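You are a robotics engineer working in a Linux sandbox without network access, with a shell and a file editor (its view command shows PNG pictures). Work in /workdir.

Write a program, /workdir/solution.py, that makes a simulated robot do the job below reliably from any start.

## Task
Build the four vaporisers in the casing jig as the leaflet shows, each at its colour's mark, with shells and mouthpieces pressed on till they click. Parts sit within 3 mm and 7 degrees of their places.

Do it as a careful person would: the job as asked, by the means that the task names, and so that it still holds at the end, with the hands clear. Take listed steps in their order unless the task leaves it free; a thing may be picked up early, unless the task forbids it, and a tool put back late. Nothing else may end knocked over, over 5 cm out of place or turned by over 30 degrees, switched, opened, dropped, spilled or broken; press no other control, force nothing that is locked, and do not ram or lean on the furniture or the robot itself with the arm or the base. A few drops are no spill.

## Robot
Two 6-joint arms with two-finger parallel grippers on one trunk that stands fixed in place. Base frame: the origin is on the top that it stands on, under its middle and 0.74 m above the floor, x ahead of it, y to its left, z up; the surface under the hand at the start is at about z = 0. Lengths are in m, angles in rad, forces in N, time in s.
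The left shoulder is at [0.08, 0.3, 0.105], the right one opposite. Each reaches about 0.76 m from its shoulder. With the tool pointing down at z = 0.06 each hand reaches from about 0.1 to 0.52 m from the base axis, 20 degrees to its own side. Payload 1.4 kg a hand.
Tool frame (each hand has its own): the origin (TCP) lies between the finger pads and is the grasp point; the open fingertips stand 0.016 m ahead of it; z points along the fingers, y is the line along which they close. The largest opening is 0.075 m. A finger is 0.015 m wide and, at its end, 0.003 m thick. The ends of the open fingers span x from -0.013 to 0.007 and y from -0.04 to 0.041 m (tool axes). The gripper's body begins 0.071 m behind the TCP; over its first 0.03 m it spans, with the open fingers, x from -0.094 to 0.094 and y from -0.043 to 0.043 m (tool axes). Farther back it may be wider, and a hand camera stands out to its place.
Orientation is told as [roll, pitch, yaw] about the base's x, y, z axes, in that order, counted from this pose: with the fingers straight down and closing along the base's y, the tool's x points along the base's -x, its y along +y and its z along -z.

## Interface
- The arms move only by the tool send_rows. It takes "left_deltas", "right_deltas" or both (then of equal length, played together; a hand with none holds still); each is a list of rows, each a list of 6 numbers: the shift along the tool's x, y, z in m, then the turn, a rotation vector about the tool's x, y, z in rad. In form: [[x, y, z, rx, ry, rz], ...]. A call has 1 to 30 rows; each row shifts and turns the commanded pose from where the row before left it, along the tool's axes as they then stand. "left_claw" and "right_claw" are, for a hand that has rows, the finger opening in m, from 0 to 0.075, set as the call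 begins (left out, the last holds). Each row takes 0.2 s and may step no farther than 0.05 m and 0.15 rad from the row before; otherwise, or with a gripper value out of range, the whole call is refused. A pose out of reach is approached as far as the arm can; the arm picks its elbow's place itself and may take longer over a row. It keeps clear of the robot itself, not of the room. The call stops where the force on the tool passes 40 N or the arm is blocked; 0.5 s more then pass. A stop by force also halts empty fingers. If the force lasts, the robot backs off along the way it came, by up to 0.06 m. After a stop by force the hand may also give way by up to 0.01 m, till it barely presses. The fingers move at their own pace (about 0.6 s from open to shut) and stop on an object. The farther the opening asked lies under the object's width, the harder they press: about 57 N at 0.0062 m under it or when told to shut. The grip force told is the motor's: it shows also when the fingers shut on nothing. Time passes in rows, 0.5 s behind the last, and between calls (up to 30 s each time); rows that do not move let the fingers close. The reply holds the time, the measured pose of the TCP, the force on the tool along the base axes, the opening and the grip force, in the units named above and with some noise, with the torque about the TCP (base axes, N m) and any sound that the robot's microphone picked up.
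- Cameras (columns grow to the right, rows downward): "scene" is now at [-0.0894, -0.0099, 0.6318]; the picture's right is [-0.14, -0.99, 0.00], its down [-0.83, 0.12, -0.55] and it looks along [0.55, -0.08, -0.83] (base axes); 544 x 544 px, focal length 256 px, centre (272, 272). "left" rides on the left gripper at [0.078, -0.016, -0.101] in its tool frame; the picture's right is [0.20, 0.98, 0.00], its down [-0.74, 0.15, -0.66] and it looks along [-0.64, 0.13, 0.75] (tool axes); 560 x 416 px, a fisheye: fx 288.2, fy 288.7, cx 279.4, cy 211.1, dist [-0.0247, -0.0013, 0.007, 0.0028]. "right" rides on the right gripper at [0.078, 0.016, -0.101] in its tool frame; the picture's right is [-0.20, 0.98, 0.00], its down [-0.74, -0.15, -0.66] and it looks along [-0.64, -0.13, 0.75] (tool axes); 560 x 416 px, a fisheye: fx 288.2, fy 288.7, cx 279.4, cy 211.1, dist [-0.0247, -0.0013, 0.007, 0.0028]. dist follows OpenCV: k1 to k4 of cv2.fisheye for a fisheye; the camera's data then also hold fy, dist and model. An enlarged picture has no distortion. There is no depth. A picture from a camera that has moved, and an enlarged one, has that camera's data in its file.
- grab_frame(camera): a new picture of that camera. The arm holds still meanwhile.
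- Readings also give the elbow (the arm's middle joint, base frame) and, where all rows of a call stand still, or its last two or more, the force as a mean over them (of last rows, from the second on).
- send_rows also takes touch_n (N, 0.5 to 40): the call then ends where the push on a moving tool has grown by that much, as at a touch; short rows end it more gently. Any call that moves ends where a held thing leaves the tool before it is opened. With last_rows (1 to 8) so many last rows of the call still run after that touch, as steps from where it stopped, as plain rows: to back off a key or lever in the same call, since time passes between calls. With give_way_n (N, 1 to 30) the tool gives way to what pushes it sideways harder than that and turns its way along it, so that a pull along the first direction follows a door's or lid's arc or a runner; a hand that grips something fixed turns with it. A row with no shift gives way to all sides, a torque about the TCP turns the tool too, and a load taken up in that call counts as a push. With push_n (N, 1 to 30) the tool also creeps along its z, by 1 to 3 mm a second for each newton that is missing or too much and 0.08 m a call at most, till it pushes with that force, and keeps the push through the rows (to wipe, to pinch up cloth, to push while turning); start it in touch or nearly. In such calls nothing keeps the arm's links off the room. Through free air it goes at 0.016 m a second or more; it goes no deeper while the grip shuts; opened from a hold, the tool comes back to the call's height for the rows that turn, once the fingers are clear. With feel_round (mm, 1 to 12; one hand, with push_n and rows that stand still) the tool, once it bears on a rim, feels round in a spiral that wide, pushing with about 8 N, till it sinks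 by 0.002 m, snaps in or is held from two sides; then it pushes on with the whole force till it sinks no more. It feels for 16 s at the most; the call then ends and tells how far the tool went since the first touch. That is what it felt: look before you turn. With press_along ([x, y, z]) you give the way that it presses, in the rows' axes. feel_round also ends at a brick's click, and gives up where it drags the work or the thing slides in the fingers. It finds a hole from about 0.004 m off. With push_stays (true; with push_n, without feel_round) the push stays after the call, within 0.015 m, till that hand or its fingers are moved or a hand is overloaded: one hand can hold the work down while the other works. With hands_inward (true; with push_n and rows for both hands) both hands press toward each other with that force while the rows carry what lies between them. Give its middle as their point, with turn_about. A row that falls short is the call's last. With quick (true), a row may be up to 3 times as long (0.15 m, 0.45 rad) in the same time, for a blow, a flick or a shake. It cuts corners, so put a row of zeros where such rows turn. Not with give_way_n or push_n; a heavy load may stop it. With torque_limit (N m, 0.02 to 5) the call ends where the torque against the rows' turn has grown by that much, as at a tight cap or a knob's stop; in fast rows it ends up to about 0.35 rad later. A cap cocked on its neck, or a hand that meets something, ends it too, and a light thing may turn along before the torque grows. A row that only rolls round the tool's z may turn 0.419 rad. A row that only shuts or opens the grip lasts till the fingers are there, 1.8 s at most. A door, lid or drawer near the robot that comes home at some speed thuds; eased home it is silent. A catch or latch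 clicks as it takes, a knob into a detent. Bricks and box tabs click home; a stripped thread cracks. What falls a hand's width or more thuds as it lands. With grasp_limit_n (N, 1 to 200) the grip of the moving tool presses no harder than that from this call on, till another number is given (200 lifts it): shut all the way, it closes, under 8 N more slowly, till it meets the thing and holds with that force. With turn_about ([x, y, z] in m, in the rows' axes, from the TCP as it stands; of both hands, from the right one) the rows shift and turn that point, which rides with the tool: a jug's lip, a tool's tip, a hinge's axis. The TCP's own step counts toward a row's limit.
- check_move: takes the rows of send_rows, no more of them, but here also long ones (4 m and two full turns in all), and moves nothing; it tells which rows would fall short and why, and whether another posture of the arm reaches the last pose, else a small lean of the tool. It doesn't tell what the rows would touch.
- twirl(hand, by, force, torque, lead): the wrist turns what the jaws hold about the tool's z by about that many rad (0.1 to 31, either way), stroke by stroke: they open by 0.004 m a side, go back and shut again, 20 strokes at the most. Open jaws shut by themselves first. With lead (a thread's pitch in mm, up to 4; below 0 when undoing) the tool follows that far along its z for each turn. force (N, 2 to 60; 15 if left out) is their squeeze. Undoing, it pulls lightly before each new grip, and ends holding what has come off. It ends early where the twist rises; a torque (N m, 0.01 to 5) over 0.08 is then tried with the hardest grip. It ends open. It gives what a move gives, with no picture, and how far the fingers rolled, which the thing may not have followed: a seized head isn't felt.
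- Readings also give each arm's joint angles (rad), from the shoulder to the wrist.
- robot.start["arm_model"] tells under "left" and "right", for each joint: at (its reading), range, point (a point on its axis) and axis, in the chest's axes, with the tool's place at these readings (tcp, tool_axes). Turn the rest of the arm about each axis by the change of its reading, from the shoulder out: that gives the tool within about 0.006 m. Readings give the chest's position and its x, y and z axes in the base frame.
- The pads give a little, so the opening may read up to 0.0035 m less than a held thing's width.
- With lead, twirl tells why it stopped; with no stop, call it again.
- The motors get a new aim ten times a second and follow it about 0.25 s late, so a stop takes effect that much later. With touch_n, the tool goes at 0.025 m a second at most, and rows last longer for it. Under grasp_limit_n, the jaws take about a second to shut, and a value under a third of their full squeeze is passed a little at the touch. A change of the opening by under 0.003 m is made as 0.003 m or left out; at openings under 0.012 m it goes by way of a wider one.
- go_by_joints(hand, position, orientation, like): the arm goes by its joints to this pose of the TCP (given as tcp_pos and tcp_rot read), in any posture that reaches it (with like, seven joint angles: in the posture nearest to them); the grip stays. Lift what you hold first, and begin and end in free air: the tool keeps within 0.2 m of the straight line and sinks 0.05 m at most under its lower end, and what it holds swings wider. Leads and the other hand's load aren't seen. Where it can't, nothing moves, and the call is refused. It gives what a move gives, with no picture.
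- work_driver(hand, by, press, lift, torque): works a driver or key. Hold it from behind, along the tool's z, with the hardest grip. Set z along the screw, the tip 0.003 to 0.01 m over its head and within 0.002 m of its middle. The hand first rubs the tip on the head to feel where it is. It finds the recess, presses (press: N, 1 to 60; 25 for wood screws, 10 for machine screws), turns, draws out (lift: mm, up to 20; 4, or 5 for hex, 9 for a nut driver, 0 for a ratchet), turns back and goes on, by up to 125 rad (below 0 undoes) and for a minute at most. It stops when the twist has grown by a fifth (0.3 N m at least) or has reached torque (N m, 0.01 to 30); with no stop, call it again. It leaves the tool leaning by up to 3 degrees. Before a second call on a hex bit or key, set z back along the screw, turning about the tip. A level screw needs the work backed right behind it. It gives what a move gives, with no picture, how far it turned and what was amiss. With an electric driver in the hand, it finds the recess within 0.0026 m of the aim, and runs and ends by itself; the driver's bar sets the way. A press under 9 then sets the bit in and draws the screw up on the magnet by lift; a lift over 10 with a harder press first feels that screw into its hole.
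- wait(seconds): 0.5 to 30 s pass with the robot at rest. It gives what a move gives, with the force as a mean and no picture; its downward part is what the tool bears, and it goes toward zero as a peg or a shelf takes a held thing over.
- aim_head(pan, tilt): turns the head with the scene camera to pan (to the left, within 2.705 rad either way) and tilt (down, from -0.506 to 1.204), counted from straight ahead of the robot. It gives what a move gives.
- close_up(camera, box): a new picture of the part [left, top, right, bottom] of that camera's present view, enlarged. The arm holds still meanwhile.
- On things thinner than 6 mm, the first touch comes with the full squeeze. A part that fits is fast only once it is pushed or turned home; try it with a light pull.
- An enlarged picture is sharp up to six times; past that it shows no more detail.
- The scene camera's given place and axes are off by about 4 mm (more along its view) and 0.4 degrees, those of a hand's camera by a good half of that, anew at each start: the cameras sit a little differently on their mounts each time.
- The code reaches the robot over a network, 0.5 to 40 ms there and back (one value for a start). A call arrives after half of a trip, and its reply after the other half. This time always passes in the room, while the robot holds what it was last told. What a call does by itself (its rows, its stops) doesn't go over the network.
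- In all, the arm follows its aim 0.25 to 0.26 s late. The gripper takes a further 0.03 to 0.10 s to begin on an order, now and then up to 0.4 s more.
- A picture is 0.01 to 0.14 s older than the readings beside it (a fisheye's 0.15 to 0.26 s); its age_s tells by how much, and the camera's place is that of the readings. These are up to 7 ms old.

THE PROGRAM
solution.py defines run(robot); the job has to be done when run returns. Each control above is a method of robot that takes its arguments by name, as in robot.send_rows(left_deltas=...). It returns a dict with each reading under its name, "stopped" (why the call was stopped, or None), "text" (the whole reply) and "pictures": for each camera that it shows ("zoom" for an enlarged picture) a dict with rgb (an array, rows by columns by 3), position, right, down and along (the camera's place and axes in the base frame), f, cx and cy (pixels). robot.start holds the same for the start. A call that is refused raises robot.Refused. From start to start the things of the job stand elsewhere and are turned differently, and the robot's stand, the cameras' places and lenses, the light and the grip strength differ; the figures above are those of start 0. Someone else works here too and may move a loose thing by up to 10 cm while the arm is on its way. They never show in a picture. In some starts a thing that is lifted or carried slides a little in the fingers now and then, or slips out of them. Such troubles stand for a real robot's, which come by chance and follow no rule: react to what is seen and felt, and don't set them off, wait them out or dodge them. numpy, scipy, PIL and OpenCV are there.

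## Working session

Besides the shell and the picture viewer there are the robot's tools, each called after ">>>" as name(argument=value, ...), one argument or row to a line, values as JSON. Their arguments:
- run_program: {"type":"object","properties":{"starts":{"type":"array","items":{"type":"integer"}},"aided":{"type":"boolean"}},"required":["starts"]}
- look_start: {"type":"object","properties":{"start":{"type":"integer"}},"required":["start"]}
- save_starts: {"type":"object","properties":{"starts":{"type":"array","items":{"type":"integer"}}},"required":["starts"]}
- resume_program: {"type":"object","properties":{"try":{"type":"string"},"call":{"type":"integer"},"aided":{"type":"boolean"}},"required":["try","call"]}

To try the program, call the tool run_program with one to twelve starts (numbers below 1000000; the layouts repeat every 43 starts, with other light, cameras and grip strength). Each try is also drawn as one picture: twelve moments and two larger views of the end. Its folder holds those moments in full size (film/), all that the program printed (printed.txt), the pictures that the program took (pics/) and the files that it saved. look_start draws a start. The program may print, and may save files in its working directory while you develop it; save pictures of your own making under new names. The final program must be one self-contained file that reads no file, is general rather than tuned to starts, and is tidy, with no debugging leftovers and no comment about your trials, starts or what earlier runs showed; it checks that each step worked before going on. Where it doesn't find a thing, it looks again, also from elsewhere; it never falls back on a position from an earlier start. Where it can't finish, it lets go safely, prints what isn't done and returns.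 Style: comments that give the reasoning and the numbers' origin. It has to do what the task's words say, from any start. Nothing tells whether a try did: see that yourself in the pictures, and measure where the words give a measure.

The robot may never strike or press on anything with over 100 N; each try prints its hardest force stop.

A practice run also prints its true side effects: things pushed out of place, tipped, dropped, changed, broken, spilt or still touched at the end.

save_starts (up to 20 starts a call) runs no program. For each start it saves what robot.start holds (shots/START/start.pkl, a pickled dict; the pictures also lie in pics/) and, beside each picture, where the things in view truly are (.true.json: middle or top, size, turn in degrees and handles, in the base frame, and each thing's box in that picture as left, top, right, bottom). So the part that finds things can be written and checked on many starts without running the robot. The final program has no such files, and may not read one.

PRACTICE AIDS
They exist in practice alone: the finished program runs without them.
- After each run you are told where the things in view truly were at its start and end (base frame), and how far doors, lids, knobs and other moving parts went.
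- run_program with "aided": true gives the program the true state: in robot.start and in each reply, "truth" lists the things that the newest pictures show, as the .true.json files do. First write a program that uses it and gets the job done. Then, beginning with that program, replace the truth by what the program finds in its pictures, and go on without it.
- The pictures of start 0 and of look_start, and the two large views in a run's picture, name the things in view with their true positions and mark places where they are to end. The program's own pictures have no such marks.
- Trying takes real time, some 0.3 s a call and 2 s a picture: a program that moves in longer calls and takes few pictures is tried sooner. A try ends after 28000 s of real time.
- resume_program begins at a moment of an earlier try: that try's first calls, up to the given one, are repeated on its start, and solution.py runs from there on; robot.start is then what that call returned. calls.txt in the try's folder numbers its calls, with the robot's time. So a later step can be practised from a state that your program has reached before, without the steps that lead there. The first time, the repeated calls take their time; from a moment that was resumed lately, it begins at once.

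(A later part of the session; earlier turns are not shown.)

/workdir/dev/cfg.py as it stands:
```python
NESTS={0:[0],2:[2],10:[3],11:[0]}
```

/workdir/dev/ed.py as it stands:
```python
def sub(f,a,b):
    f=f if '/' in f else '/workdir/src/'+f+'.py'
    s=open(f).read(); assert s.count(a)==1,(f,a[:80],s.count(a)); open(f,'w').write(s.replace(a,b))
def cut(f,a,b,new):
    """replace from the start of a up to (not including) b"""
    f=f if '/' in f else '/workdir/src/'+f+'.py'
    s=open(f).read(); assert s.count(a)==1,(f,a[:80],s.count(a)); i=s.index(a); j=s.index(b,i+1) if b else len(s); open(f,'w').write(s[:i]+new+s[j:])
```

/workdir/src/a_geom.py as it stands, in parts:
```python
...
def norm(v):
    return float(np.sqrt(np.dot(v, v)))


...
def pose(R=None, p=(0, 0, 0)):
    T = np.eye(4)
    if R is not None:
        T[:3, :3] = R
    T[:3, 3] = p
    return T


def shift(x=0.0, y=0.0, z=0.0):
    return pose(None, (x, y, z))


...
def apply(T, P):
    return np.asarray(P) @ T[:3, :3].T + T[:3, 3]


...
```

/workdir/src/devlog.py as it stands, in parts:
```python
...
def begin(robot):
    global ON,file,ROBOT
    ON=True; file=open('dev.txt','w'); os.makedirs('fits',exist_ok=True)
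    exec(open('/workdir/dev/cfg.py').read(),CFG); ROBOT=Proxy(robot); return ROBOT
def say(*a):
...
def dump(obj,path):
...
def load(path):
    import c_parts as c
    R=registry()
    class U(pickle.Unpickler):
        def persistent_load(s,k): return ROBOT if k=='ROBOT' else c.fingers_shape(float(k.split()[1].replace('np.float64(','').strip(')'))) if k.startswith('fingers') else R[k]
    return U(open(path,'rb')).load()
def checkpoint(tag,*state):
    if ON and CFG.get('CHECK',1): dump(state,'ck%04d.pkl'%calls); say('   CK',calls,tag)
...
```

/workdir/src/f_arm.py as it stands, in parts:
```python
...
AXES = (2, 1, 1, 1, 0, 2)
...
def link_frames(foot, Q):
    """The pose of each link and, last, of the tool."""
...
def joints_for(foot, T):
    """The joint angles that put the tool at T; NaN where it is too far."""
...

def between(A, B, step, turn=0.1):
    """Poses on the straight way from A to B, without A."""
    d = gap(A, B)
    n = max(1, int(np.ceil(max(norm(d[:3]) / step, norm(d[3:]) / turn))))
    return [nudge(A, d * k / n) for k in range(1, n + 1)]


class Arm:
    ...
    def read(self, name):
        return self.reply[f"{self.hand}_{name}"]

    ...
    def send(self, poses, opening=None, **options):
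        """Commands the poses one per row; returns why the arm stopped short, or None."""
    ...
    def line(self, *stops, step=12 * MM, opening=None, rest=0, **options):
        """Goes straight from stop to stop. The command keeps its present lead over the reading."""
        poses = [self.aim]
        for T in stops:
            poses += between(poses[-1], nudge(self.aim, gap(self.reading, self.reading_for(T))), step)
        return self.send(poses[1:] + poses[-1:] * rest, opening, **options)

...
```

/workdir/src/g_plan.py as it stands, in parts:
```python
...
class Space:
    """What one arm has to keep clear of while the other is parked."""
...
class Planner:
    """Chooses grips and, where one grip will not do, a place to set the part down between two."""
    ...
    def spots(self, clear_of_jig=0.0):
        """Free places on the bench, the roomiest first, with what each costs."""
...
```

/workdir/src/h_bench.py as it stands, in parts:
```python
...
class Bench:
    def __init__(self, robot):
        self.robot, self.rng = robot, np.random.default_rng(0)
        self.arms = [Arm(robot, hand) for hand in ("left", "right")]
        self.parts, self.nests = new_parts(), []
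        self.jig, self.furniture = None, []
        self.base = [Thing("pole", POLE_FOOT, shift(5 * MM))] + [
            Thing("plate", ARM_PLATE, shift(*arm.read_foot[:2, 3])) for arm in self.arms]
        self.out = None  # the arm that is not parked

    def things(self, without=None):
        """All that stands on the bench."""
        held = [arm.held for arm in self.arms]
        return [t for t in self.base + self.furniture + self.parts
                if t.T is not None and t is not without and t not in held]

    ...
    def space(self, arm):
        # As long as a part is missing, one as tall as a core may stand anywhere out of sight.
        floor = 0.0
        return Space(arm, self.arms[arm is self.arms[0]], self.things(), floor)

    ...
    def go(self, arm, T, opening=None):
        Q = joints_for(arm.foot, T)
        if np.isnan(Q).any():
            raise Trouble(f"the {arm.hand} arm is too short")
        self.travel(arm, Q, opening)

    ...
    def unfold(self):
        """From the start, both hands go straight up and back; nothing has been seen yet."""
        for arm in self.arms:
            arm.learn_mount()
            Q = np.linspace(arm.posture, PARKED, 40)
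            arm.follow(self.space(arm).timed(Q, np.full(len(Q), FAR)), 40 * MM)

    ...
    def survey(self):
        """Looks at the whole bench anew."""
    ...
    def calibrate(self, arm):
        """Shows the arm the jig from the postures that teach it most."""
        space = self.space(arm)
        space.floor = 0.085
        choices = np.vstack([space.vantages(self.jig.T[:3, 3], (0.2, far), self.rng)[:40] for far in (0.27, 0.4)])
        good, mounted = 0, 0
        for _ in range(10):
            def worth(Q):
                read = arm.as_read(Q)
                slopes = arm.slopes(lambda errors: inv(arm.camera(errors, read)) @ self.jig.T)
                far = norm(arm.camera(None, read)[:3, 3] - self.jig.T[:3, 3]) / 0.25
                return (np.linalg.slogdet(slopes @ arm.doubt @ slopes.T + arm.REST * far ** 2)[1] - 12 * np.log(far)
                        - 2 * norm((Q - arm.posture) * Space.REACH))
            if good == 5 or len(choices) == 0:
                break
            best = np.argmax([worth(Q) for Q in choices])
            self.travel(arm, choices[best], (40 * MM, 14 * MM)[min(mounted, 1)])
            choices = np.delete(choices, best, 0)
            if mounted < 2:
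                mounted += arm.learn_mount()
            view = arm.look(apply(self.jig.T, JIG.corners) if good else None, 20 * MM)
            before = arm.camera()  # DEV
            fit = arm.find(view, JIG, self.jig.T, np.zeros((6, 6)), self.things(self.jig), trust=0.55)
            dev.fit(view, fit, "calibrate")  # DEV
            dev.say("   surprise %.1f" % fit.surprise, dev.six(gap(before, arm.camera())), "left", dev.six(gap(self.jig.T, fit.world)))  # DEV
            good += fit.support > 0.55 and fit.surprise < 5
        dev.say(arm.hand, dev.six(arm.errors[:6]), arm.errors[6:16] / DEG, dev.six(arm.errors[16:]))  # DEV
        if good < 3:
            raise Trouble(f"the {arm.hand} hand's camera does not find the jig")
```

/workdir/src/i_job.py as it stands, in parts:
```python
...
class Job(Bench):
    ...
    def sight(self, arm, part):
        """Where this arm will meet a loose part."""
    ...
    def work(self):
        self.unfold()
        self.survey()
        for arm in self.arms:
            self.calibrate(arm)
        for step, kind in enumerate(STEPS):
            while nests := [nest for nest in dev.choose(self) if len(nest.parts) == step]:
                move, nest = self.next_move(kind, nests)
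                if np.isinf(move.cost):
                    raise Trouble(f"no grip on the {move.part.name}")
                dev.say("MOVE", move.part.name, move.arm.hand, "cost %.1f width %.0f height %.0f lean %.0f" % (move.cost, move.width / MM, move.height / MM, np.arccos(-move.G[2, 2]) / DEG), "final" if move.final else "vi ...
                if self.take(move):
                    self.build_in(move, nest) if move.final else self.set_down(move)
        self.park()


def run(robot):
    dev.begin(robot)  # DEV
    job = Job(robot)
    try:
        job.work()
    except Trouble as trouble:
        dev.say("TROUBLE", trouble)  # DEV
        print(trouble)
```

```bash
cd /workdir && export OMP_NUM_THREADS=1 OPENBLAS_NUM_THREADS=1 && python3 - <<'E'
import sys; sys.path[:0]=['dev','src']
from f_arm import *
import pickle
np.set_printoptions(precision=2,suppress=True,linewidth=200)
foot=shift(.06,-.3,.105)
def jac(q):
    F=link_frames(foot,q); p=F[-1][:3,3]
    return np.array([np.r_[np.cross(F[j][:3,AXES[j]],p-F[j][:3,3]),F[j][:3,AXES[j]]] for j in range(6)]).T
for s in (0,6,10,11):
    L=pickle.load(open(f'runs/008_start{s}/log.pkl','rb')); X=[];Y=[];tags=[]
    for e in L:
        if e['tag']=='touch': break
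        r=e['r']; roll,pitch,yaw=r['right_tcp_rot']; T=pose(rz(yaw)@ry(pitch)@rx(roll)@DOWN,r['right_tcp_pos'])
        q=joints_for(foot,T); qc=joints_for(foot,e['cmd'])
        W=np.r_[r.get('right_mean force',r['right_ft_force']),r['right_ft_torque']]
        X.append(q-qc); Y.append(jac(q).T@W); tags.append(e['tag'])
    X=np.array(X);Y=np.array(Y); print(s,len(X),set(tags))
    for j in range(6):
        k,b=np.polyfit(X[:,j],Y[:,j],1); print('  j',j+1,'k %.1f b %.2f res %.3f  range %.2f'%(k,b,np.std(Y[:,j]-k*X[:,j]-b),np.ptp(Y[:,j])))
    if s==0:
        for t,x,y in list(zip(tags,X,Y))[-28:]: print(t,x/DEG,y)
E
```

```text
0 67 {'up', 'long', 'press', 'fine', 'still', 'unpress'}
  j 1 k 2.6 b 0.07 res 0.226  range 1.31
  j 2 k 138.1 b 0.14 res 1.186  range 8.24
  j 3 k 18.6 b -0.38 res 1.127  range 6.52
  j 4 k 1.6 b 0.05 res 0.253  range 1.28
  j 5 k 0.1 b 0.02 res 0.114  range 0.56
  j 6 k 0.5 b 0.00 res 0.045  range 0.23
fine [-0.02 -0.18  0.47 -0.24 -0.2   0.07] [ 0.17  0.16  0.28  0.11 -0.08  0.04]
fine [ 0.04  0.01  0.45 -0.33 -0.12  0.25] [-0.04  0.32  0.55  0.26 -0.05  0.07]
fine [-0.16 -0.09  0.71 -0.58 -0.2   0.04] [ 0.11  0.34  0.43  0.11 -0.07  0.06]
fine [-0.04 -0.03  0.74 -0.59 -0.12  0.17] [ 0.05  0.17  0.41  0.23 -0.03  0.02]
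fine [-0.01 -0.06  0.6  -0.42 -0.12  0.2 ] [ 0.18 -0.34 -0.23  0.04 -0.04 -0.  ]
fine [-0.04 -0.16  0.56 -0.19 -0.2   0.16] [ 0.09 -0.02 -0.42 -0.37 -0.01 -0.07]
fine [-0.17 -0.09  0.15 -0.05 -0.16  0.03] [-0.1  -0.25 -0.3  -0.08  0.07 -0.03]
fine [-0.16 -0.16  0.06  0.11 -0.16  0.04] [ 0.13 -0.02 -0.1  -0.08 -0.04 -0.02]
fine [-0.01 -0.39  0.42 -0.02 -0.16  0.08] [-0.11 -0.07 -0.08  0.    0.08 -0.05]
press [ 0.03 -0.18  0.23 -0.04 -0.16  0.12] [ 0.11 -0.21 -0.15  0.03 -0.03 -0.02]
press [-0.01 -0.17  0.26 -0.09 -0.16  0.08] [ 0.02 -0.08  0.03  0.12 -0.03  0.  ]
press [ 0.03 -0.2   0.33 -0.13 -0.16  0.12] [-0.07 -0.25 -0.15  0.05  0.08 -0.  ]
press [ 0.07 -0.09  0.24 -0.03 -0.12  0.16] [-0.09  0.05  0.29  0.26 -0.    0.06]
press [ 0.   -0.27  0.37 -0.06 -0.2   0.1 ] [-0.08 -0.11 -0.    0.1   0.07 -0.02]
press [-0.01 -0.3   0.43 -0.12 -0.16  0.08] [-0.04 -0.18 -0.15  0.01  0.06  0.  ]
press [-0.05 -0.35  0.5  -0.14 -0.16  0.05] [-0.14 -0.9  -0.72 -0.01  0.15  0.01]
press [-0.03 -0.48  0.19  0.38 -0.08  0.06] [ 0.3  -3.75 -3.15 -0.1   0.24 -0.06]
press [-0.03 -0.87  0.09  0.69  0.08  0.12] [ 0.7  -5.34 -4.25  0.06  0.23 -0.04]
press [-0.09 -1.04 -0.33  1.37 -0.    0.11] [ 0.67 -5.93 -4.33  0.39  0.24  0.06]
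press [ 0.09 -1.3  -0.28  1.82  0.33  0.24] [ 0.86 -7.41 -5.43  0.47  0.39  0.04]
unpress [ 0.08 -0.93  0.17  0.68  0.32  0.29] [ 0.41 -4.06 -2.72  0.51  0.26  0.04]
unpress [ 0.12 -0.36  0.51 -0.16  0.24  0.32] [-0.06  0.17  0.7   0.5   0.01  0.07]
unpress [ 0.1  -0.2   0.6  -0.27  0.2   0.31] [ 0.2  -0.12 -0.17 -0.04 -0.08 -0.  ]
unpress [ 0.1  -0.08  0.49 -0.29  0.2   0.31] [-0.05  0.09 -0.21 -0.27  0.04 -0.05]
unpress [-0.13  0.05  0.35 -0.29  0.21  0.08] [-0.01  0.21  0.3   0.13 -0.01  0.01]
unpress [-0.09  0.05  0.19 -0.04  0.29  0.12] [ 0.11 -0.03 -0.01  0.01 -0.06  0.03]
up [-0.06  0.33 -0.08 -0.01  0.25  0.15] [ 0.05  0.02  0.01 -0.04  0.01 -0.02]
still [-0.08  0.28 -0.05 -0.11  0.21  0.13] [ 0.07  0.19  0.19  0.01 -0.07  0.02]
6 67 {'up', 'long', 'press', 'fine', 'still', 'unpress'}
  j 1 k -5.0 b 0.06 res 0.236  range 1.40
  j 2 k 165.0 b -0.04 res 0.959  range 7.29
  j 3 k 56.2 b -0.25 res 0.919  range 5.94
  j 4 k -0.3 b 0.03 res 0.256  range 1.46
  j 5 k 1.5 b 0.02 res 0.093  range 0.48
  j 6 k 0.6 b 0.01 res 0.044  range 0.30
10 64 {'up', 'long', 'press', 'fine', 'still', 'unpress'}
  j 1 k 1.5 b 0.02 res 0.183  range 1.33
  j 2 k 33.1 b -0.38 res 0.579  range 3.73
  j 3 k 18.2 b -0.15 res 1.080  range 6.45
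  j 4 k 7.1 b -0.01 res 0.217  range 1.01
  j 5 k -8.0 b -0.01 res 0.105  range 0.65
  j 6 k 1.7 b 0.00 res 0.041  range 0.19
11 65 {'up', 'long', 'press', 'fine', 'still', 'unpress'}
  j 1 k 1.7 b 0.04 res 0.195  range 1.59
  j 2 k 54.8 b -0.08 res 0.613  range 4.13
  j 3 k 60.5 b -0.44 res 1.207  range 8.01
  j 4 k 4.6 b 0.07 res 0.247  range 1.53
  j 5 k 0.9 b -0.00 res 0.106  range 0.55
  j 6 k 0.2 b 0.01 res 0.046  range 0.26
```

```bash
cd /workdir && export OMP_NUM_THREADS=1 OPENBLAS_NUM_THREADS=1
python3 - <<'E'
import sys; sys.path.insert(0,'/workdir/dev')
from ed import *
sub('h_bench','''        # As long as a part is missing, one as tall as a core may stand anywhere out of sight.
        floor = 0.0
        return Space(arm, self.arms[arm is self.arms[0]], self.things(), floor)''','''        return Space(arm, self.arms[arm is self.arms[0]], self.things(), self.floor)''')
sub('h_bench','''        self.out = None  # the arm that is not parked
''','''        self.out = None  # the arm that is not parked
        self.floor = 0.0  # the height that the hands keep above
''')
sub('h_bench','''        space = self.space(arm)
        space.floor = 0.085
''','''        self.floor = 0.095  # a core that was not seen may stand anywhere, also on the jig
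        space = self.space(arm)
''')
sub('h_bench',"(0.2, far), self.rng)[:40] for far in (0.27, 0.4)","(0.22, far), self.rng)[:40] for far in (0.29, 0.4)")
sub('h_bench',"        if good < 3:\n","        self.floor = 0.0\n        if good < 3:\n")
sub('f_arm','''def between(A, B''','''def levers(frames, P):
    """For each joint, the torque that a unit of force at point P puts on it, as a row."""
    return np.stack([np.cross(F[..., :3, axis], P - F[..., :3, 3]) for F, axis in zip(frames, AXES)], -2)


def between(A, B''')
sub('i_job','    dev.begin(robot)  # DEV\n','')
sub('i_job','''            self.calibrate(arm)
''','''            self.calibrate(arm)
        dev.checkpoint("calibrated", self)  # DEV
''')
E
cat > dev/exp_stiff.py <<'E'
from i_job import *
def run(robot):
    job=Job(robot); job.unfold(); job.survey()
    for arm in job.arms: job.calibrate(arm)
    dev.checkpoint('calibrated',job)
    arm=job.arms[1]; part=job.parts[0]
    xy,_=Planner(job.arms,job.things(),part).spots(0.03)
    log=[]
    for want,rollj in ((0.26,0.0),(0.36,70*DEG)):
        r=np.linalg.norm(xy-arm.foot[:2,3],axis=1); p=xy[np.argmin(np.abs(r-want)+0.004*np.arange(len(r)))]
        az=np.arctan2(*(p-arm.foot[:2,3])[::-1])
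        best=None
        for sg in (1,-1):
            R=rz(az+rollj)@DOWN@ry(sg*12*DEG); T=pose(R,np.r_[p,0]-R[:,2]*TIP+[0,0,.0013]); Q=joints_for(arm.foot,T)
            lv=levers(link_frames(arm.foot,Q),np.r_[p,0])[:,2]
            if best is None or np.abs(lv[3:]).sum()<best[0]: best=(np.abs(lv[3:]).sum(),T,lv,sg)
        _,T,lv,sg=best; dev.say('spot',p,'levers',lv*1e3,sg)
        job.go(arm,shift(z=.03)@T,0.0); arm.line(shift(z=4*MM)@T); arm.line(shift(z=-4*MM)@T,step=1.2*MM,touch_n=3); dev.say('touch',dev.six(gap(T,arm.tool)),arm.force)
        q0=joints_for(arm.read_foot,arm.reading); J=levers(link_frames(arm.foot,arm.posture),apply(arm.tool,[0,0,TIP]))
        K=np.array([200,250,250,13,13,10.])
        for F in [(0,0,-4),(0,0,-10),(0,0,-16),(0,0,-16),(3,0,-16),(6,0,-16),(0,0,-16),(-3,0,-16),(-6,0,-16),(0,0,-16),(0,3,-16),(0,6,-16),(0,0,-16),(0,-3,-16),(0,-6,-16),(0,0,-16),(0,0,-23),(0,0,-30),(0,0,-16),(0,0,-8),(0,0,-2)]:
            qc=q0+J@np.array(F,float)/K; A=link_frames(arm.read_foot,qc)[-1]
            why=arm.send(between(arm.aim,A,8*MM)+[A]*4)
            q=joints_for(arm.read_foot,arm.reading); log.append((F,qc,q,arm.force,np.array(arm.read('ft_torque')),J))
            dev.say(F,why,'F',arm.force,'dq',(q-qc)/DEG,'tau',J@arm.force,'moved',dev.six(gap(link_frames(arm.read_foot,q0)[-1],arm.reading)))
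        arm.line(shift(z=.03)@arm.tool)
    dev.dump(log,'stiff.pkl')
E
echo "LIMIT=500; EXPERIMENT='exp_stiff'" > dev/cfg.py
```

```text
(no output)
```

>>> run_program(
  starts=[0,2],
)

```text
start 0: the program ran to its end; ended at 177 s after 91 calls; force stops 0; side effects: none; picture: runs/010_start0/film.png
truly, at the start (base frame, m): red end cap middle [0.228, 0.257, 0.009], turned -19.0 degrees; padded core middle [0.332, 0.035, 0.028], turned -4.0 degrees; top seal middle [0.137, 0.041, 0.007], turned 33.0 degrees; yellow end cap middle [0.429, 0.241, 0.009], turned -80.0 degrees; padded core middle [0.496, -0.335, 0.04], turned 162.0 degrees; top seal middle [0.155, -0.162, 0.007], turned -119.0 degrees; blue end cap middle [0.142, -0.107, 0.009], turned -76.0 degrees; top seal middle [0.435, -0.059, 0.007], turned 117.0 degrees; purple end cap middle [0.085, -0.011, 0.009], turned 29.0 degrees; padded core middle [0.072, -0.095, 0.04], turned -180.0 degrees; top seal middle [0.153, -0.255, 0.007], turned 76.0 degrees; red shell middle [0.366, 0.114, 0.012], turned -145.0 degrees; red mouthpiece middle [0.375, -0.23, 0.01], turned 26.0 degrees; yellow shell middle [0.195, 0.197, 0.037], turned -115.0 degrees; yellow mouthpiece middle [0.33, -0.293, 0.01], turned -97.0 degrees; blue shell middle [0.195, 0.12, 0.012], turned -9.0 degrees
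truly, at the end (base frame, m): red end cap middle [0.228, 0.257, 0.009], turned -19.0 degrees; padded core middle [0.332, 0.035, 0.028], turned -4.0 degrees; top seal middle [0.137, 0.041, 0.007], turned 33.0 degrees; yellow end cap middle [0.429, 0.241, 0.009], turned -80.0 degrees; padded core middle [0.496, -0.335, 0.04], turned 162.0 degrees; top seal middle [0.155, -0.162, 0.007], turned -119.0 degrees; blue end cap middle [0.142, -0.107, 0.009], turned -76.0 degrees; padded core middle [0.163, -0.359, 0.04], turned -82.0 degrees; top seal middle [0.435, -0.059, 0.007], turned 117.0 degrees; purple end cap middle [0.085, -0.011, 0.009], turned 29.0 degrees; padded core middle [0.072, -0.095, 0.04], turned -180.0 degrees; top seal middle [0.153, -0.255, 0.007], turned 76.0 degrees; red shell middle [0.366, 0.114, 0.012], turned -145.0 degrees; red mouthpiece middle [0.375, -0.23, 0.01], turned 26.0 degrees; yellow shell middle [0.195, 0.197, 0.037], turned -115.0 degrees; yellow mouthpiece middle [0.33, -0.293, 0.01], turned -97.0 degrees

start 2: the program ran to its end; ended at 174 s after 90 calls; force stops 0; side effects: none; picture: runs/010_start2/film.png
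truly, at the start (base frame, m): red end cap middle [0.435, 0.343, 0.009], turned -72.0 degrees; padded core middle [0.222, 0.175, 0.04], turned -59.0 degrees; top seal middle [0.357, 0.058, 0.007], turned 40.0 degrees; yellow end cap middle [0.174, 0.008, 0.009], turned -172.0 degrees; padded core middle [0.368, -0.003, 0.04], turned -170.0 degrees; top seal middle [0.401, -0.339, 0.007], turned 2.0 degrees; blue end cap middle [0.354, 0.126, 0.009], turned 145.0 degrees; padded core middle [0.435, 0.224, 0.04], turned -36.0 degrees; top seal middle [0.112, -0.008, 0.007], turned -121.0 degrees; purple end cap middle [0.206, 0.089, 0.009], turned 119.0 degrees; padded core middle [0.263, 0.085, 0.046], turned 105.0 degrees; top seal middle [0.15, -0.272, 0.007], turned -105.0 degrees; red shell middle [0.476, 0.147, 0.037], turned -116.0 degrees; red mouthpiece middle [0.413, -0.15, 0.01], turned 117.0 degrees; yellow shell middle [0.185, 0.252, 0.012], turned -143.0 degrees; yellow mouthpiece middle [0.322, -0.195, 0.01], turned -74.0 degrees
truly, at the end (base frame, m): red end cap middle [0.435, 0.343, 0.009], turned -72.0 degrees; padded core middle [0.222, 0.175, 0.04], turned -59.0 degrees; top seal middle [0.357, 0.058, 0.007], turned 40.0 degrees; yellow end cap middle [0.174, 0.008, 0.009], turned -172.0 degrees; padded core middle [0.368, -0.003, 0.04], turned -170.0 degrees; top seal middle [0.401, -0.339, 0.007], turned 2.0 degrees; blue end cap middle [0.354, 0.126, 0.009], turned 145.0 degrees; padded core middle [0.435, 0.224, 0.04], turned -36.0 degrees; top seal middle [0.112, -0.008, 0.007], turned -121.0 degrees; purple end cap middle [0.206, 0.089, 0.009], turned 119.0 degrees; padded core middle [0.263, 0.085, 0.046], turned 105.0 degrees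; top seal middle [0.15, -0.272, 0.007], turned -105.0 degrees; red shell middle [0.476, 0.147, 0.037], turned -116.0 degrees; red mouthpiece middle [0.413, -0.15, 0.01], turned 117.0 degrees; yellow shell middle [0.185, 0.252, 0.012], turned -143.0 degrees; yellow mouthpiece middle [0.322, -0.195, 0.01], turned -74.0 degrees
```

```bash
cd /workdir && export OMP_NUM_THREADS=1 OPENBLAS_NUM_THREADS=1 && grep -h "surprise\|calibrate sup\|missing\|support" runs/010_start2/dev.txt | cut -c1-150; sed -n '/CK/,$p' runs/010_start0/dev.txt | cut -c10-220 | head -24;  python3 - <<'E'
import sys; sys.path[:0]=['dev','src']
import devlog as dev, numpy as np
for s in (0,2):
    L=dev.load(f'runs/010_start{s}/stiff.pkl')
    for part in (L[:21],L[21:]):
        X=np.array([q-qc for F,qc,q,f,m,J in part]); Y=np.array([J@f for F,qc,q,f,m,J in part])
        print(s,' '.join('k%d %.0f b %.2f r %.2f |'%(j+1,1/np.polyfit(Y[:,j],X[:,j],1)[0],np.mean(Y[:,j]-X[:,j]/np.polyfit(Y[:,j],X[:,j],1)[0]),np.corrcoef(X[:,j],Y[:,j])[0,1]) for j in range(6)))
E
```

```text
   7   15 jig support 0.9171720941297439
   7   36    #3 scene; missing []
  32   55    #5 calibrate sup 0.90 n 447
  32   55    surprise 0.9 (6.8 -0.2 0.5)mm (0.7 -1.8 1.4)deg left (0.2 -0.2 -0.3)mm (-0.0 -0.0 0.0)deg
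  35   60    #7 calibrate sup 1.00 n 449
  35   60    surprise 1.2 (1.1 0.2 1.1)mm (-0.2 -0.1 0.2)deg left (-0.2 0.2 0.1)mm (-0.0 0.0 -0.1)deg
  44   68    #8 calibrate sup 0.98 n 452
  44   68    surprise 1.6 (-0.6 2.8 -0.3)mm (-0.2 -0.4 0.0)deg left (-0.1 -0.3 -0.1)mm (0.0 0.1 -0.1)deg
  47   72    #9 calibrate sup 0.99 n 472
  47   72    surprise 0.9 (0.2 0.1 -0.8)mm (0.1 0.1 0.0)deg left (-0.2 -0.2 0.2)mm (0.0 0.0 0.0)deg
  54   78    #10 calibrate sup 0.99 n 450
  54   78    surprise 2.8 (-0.5 -0.2 0.1)mm (-0.1 0.1 -0.2)deg left (0.6 0.3 -0.3)mm (0.0 0.0 0.4)deg
  62   86    #12 calibrate sup 0.93 n 445
  62   86    surprise 2.2 (10.2 -3.1 3.5)mm (-1.7 2.6 -2.3)deg left (0.3 0.4 0.1)mm (0.0 -0.1 -0.0)deg
  67   94    #14 calibrate sup 0.97 n 389
  67   94    surprise 3.1 (4.1 -2.6 -2.1)mm (-0.3 0.4 -0.3)deg left (-0.4 0.5 0.4)mm (-0.1 0.0 0.0)deg
  74  101    #15 calibrate sup 1.00 n 458
  74  101    surprise 1.9 (3.7 2.8 0.3)mm (-0.4 0.7 0.1)deg left (-0.1 -0.3 -0.0)mm (0.1 -0.0 -0.1)deg
  77  105    #16 calibrate sup 0.98 n 419
  77  105    surprise 1.0 (0.5 -0.2 -0.3)mm (0.1 0.0 -0.0)deg left (-0.3 0.2 0.2)mm (-0.1 -0.0 0.0)deg
  84  114    #17 calibrate sup 0.99 n 473
  84  114    surprise 1.2 (0.3 -0.1 -0.4)mm (-0.1 0.1 0.0)deg left (-0.1 0.3 0.4)mm (0.0 -0.0 -0.0)deg
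    CK 41 calibrated
 spot [ 0.22 -0.5 ] levers [   0.95 -234.97 -238.86  -10.25   -0.     -0.  ] -1
    ! stopped in row 3 (right hand): the force on the tool changed by as much as was asked; the commanded pose now lies on the row's line, as far along as the tool got
 touch (-0.7 -1.5 2.4)mm (0.1 -0.2 -0.3)deg [0.6 0.6 0. ]
 (0, 0, -4) None F [ 0.97 -0.82  6.07] dq [-0.03 -0.42  0.08 -0.4  -0.02 -0.02] tau [ 0.06 -1.56 -1.91 -0.39 -0.05  0.01] moved (-0.5 0.4 -0.4)mm (-0.1 -0.1 -0.0)deg
 (0, 0, -10) None F [ 0.55  0.59 12.68] dq [-0.31 -0.56 -0.32 -0.55 -0.41 -0.19] tau [ 0.22 -2.98 -3.01 -0.11 -0.15  0.04] moved (-1.0 0.5 -0.9)mm (0.3 -0.2 -0.1)deg
 (0, 0, -16) None F [ 0.6  -0.29 18.14] dq [-0.26 -0.76 -0.67 -0.76 -0.35 -0.13] tau [ 0.09 -4.34 -4.58 -0.35 -0.06  0.02] moved (-1.2 0.8 -1.3)mm (0.4 -0.0 -0.1)deg
 (0, 0, -16) None F [ 0.84  0.2  18.26] dq [-0.26 -0.76 -0.67 -0.76 -0.35 -0.13] tau [ 0.21 -4.34 -4.52 -0.29 -0.15  0.04] moved (-1.2 0.8 -1.3)mm (0.4 -0.0 -0.1)deg
 (3, 0, -16) None F [-3.08 -0.48 15.98] dq [-0.08 -0.69 -0.6   1.33  1.28 -0.65] tau [-0.67 -3.61 -3.26  0.25  0.48 -0.11] moved (1.1 1.5 -1.1)mm (0.4 -0.3 0.3)deg
 (6, 0, -16) None F [-4.37  0.32 19.13] dq [-0.47 -0.7  -0.34  3.26  2.75 -1.39] tau [-0.79 -4.21 -3.49  0.59  0.56 -0.14] moved (1.5 1.1 -1.3)mm (0.5 -0.7 0.3)deg
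 (0, 0, -16) None F [ 0.88 -0.46 17.72] dq [-0.05 -0.8  -0.68 -0.77 -0.34 -0.04] tau [ 0.12 -4.27 -4.59 -0.42 -0.08  0.02] moved (-0.4 1.3 -1.1)mm (0.4 -0.0 0.1)deg
 (-3, 0, -16) None F [ 2.49 -0.81 19.89] dq [ 0.04 -0.76 -0.86 -2.46 -1.87  0.57] tau [ 0.38 -4.91 -5.58 -0.78 -0.27  0.06] moved (-2.7 2.1 -1.3)mm (0.6 0.5 -0.1)deg
 (-6, 0, -16) None F [ 7.3  -0.62 17.  ] dq [ 0.13 -0.81 -0.73 -4.53 -3.65  1.19] tau [ 1.35 -4.52 -5.95 -1.51 -0.97  0.23] moved (-4.6 3.5 -2.4)mm (0.8 0.9 -0.2)deg
 (0, 0, -16) None F [ 0.16 -0.23 19.36] dq [-0.2  -0.59 -0.84 -0.64 -0.31  0.04] tau [ 0.01 -4.59 -4.75 -0.28 -0.01  0.  ] moved (-0.8 0.8 -1.3)mm (0.5 0.1 -0.2)deg
 (0, 3, -16) None F [ 0.74 -3.54 18.95] dq [-0.05 -0.78 -0.6  -3.05  0.97 -0.39] tau [-0.41 -4.79 -5.72 -1.03  0.29 -0.07] moved (-1.5 4.7 -2.5)mm (1.1 0.2 0.1)deg
 (0, 6, -16) None F [ 0.12 -6.44 17.59] dq [-0.06 -0.83 -0.67 -5.59  2.43 -0.75] tau [-1.   -4.65 -6.06 -1.49  0.72 -0.17] moved (-1.6 6.2 -3.0)mm (1.3 0.3 0.1)deg
 (0, 0, -16) None F [-0.39 -0.41 18.94] dq [ 0.16 -0.48 -0.89 -0.59 -0.19  0.05] tau [-0.12 -4.47 -4.57 -0.22  0.09 -0.02] moved (0.1 1.6 -1.5)mm (0.5 0.2 0.1)deg
 (0, -3, -16) None F [-1.01  2.34 14.53] dq [ 0.22 -0.4  -0.89  2.09 -1.33  0.57] tau [ 0.2  -3.18 -2.6   0.48 -0.14  0.03] moved (-0.4 -0.1 -0.8)mm (0.1 0.4 -0.0)deg
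 (0, -6, -16) None F [ 0.72  4.99 13.4 ] dq [ 0.24 -0.73 -0.4   4.4  -2.62  0.94] tau [ 0.96 -2.82 -1.98  0.74 -0.69  0.17] moved (-1.3 -1.1 -0.4)mm (-0.3 0.4 -0.1)deg
 (0, 0, -16) None F [ 1.72 -1.   18.1 ] dq [-0.25 -1.02 -0.41 -1.04 -0.33  0.05] tau [ 0.19 -4.45 -5.03 -0.68 -0.14  0.03] moved (-1.1 0.9 -1.3)mm (0.2 -0.2 -0.2)deg
 (0, 0, -23) None F [ 1.3  -0.09 22.72] dq [-0.28 -1.14 -0.75 -1.15 -0.32  0.08] tau [ 0.26 -5.44 -5.78 -0.47 -0.19  0.05] moved (-2.3 2.0 -2.5)mm (0.6 0.1 -0.3)deg
 (0, 0, -30) None F [ 1.09 -0.82 22.99] dq [-0.19 -1.2  -0.94 -1.41 -0.44  0.05] tau [ 0.1  -5.55 -6.   -0.59 -0.07  0.02] moved (-3.1 3.9 -4.5)mm (1.1 0.5 -0.2)deg
 (0, 0, -16) None F [ 0.55 -0.35 15.43] dq [-0.05 -0.92 -0.56 -0.87 -0.32  0.08] tau [ 0.07 -3.7  -3.93 -0.32 -0.05  0.01] moved (-0.4 1.4 -1.1)mm (0.3 -0.1 -0.1)deg
 (0, 0, -8) None F [ 0.08 -1.04  8.19] dq [ 0.02 -0.38 -0.35 -0.38 -0.3   0.02] tau [-0.15 -2.02 -2.28 -0.31  0.1  -0.03] moved (0.3 1.0 -0.6)mm (0.3 -0.1 0.1)deg
0 k1 425 b 0.64 r 0.37 | k2 368 b 0.72 r 0.81 | k3 483 b 0.80 r 0.72 | k4 15 b -0.16 r 0.97 | k5 15 b 0.04 r 0.96 | k6 10 b 0.01 r 0.91 |
0 k1 399 b -0.29 r 0.66 | k2 305 b -1.06 r 0.90 | k3 1387 b 6.25 r 0.26 | k4 15 b -0.08 r 0.97 | k5 15 b -0.08 r 0.97 | k6 13 b -0.02 r 0.93 |
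2 k1 417 b -0.39 r 0.38 | k2 356 b -1.76 r 0.77 | k3 529 b 2.02 r 0.65 | k4 15 b -0.04 r 0.97 | k5 13 b -0.01 r 0.98 | k6 10 b 0.00 r 0.97 |
2 k1 348 b 0.09 r 0.87 | k2 429 b -0.63 r 0.92 | k3 431 b 0.84 r 0.74 | k4 17 b 0.04 r 0.97 | k5 14 b -0.13 r 0.97 | k6 12 b 0.01 r 0.97 |
```

```bash
cd /workdir && wc -l src/*.py dev/*.py
```

```text
   101 src/a_geom.py
    97 src/b_shape.py
   148 src/c_parts.py
   257 src/d_view.py
    92 src/devlog.py
   224 src/e_find.py
   294 src/f_arm.py
   369 src/g_plan.py
   192 src/h_bench.py
   172 src/i_job.py
    40 dev/calfit.py
     1 dev/cfg.py
    25 dev/detfeat.py
    39 dev/dettest.py
     7 dev/ed.py
    61 dev/exp.py
    27 dev/exp_stiff.py
    12 dev/fits.py
    23 dev/jigfit.py
    75 dev/kin.py
    30 dev/mkobs.py
    32 dev/models.py
    16 dev/mos.py
    30 dev/partfit.py
    31 dev/plantest.py
    18 dev/scn.py
    15 dev/servo.py
    34 dev/shapefit.py
    10 dev/stub.py
    36 dev/viz.py
  2508 total
```

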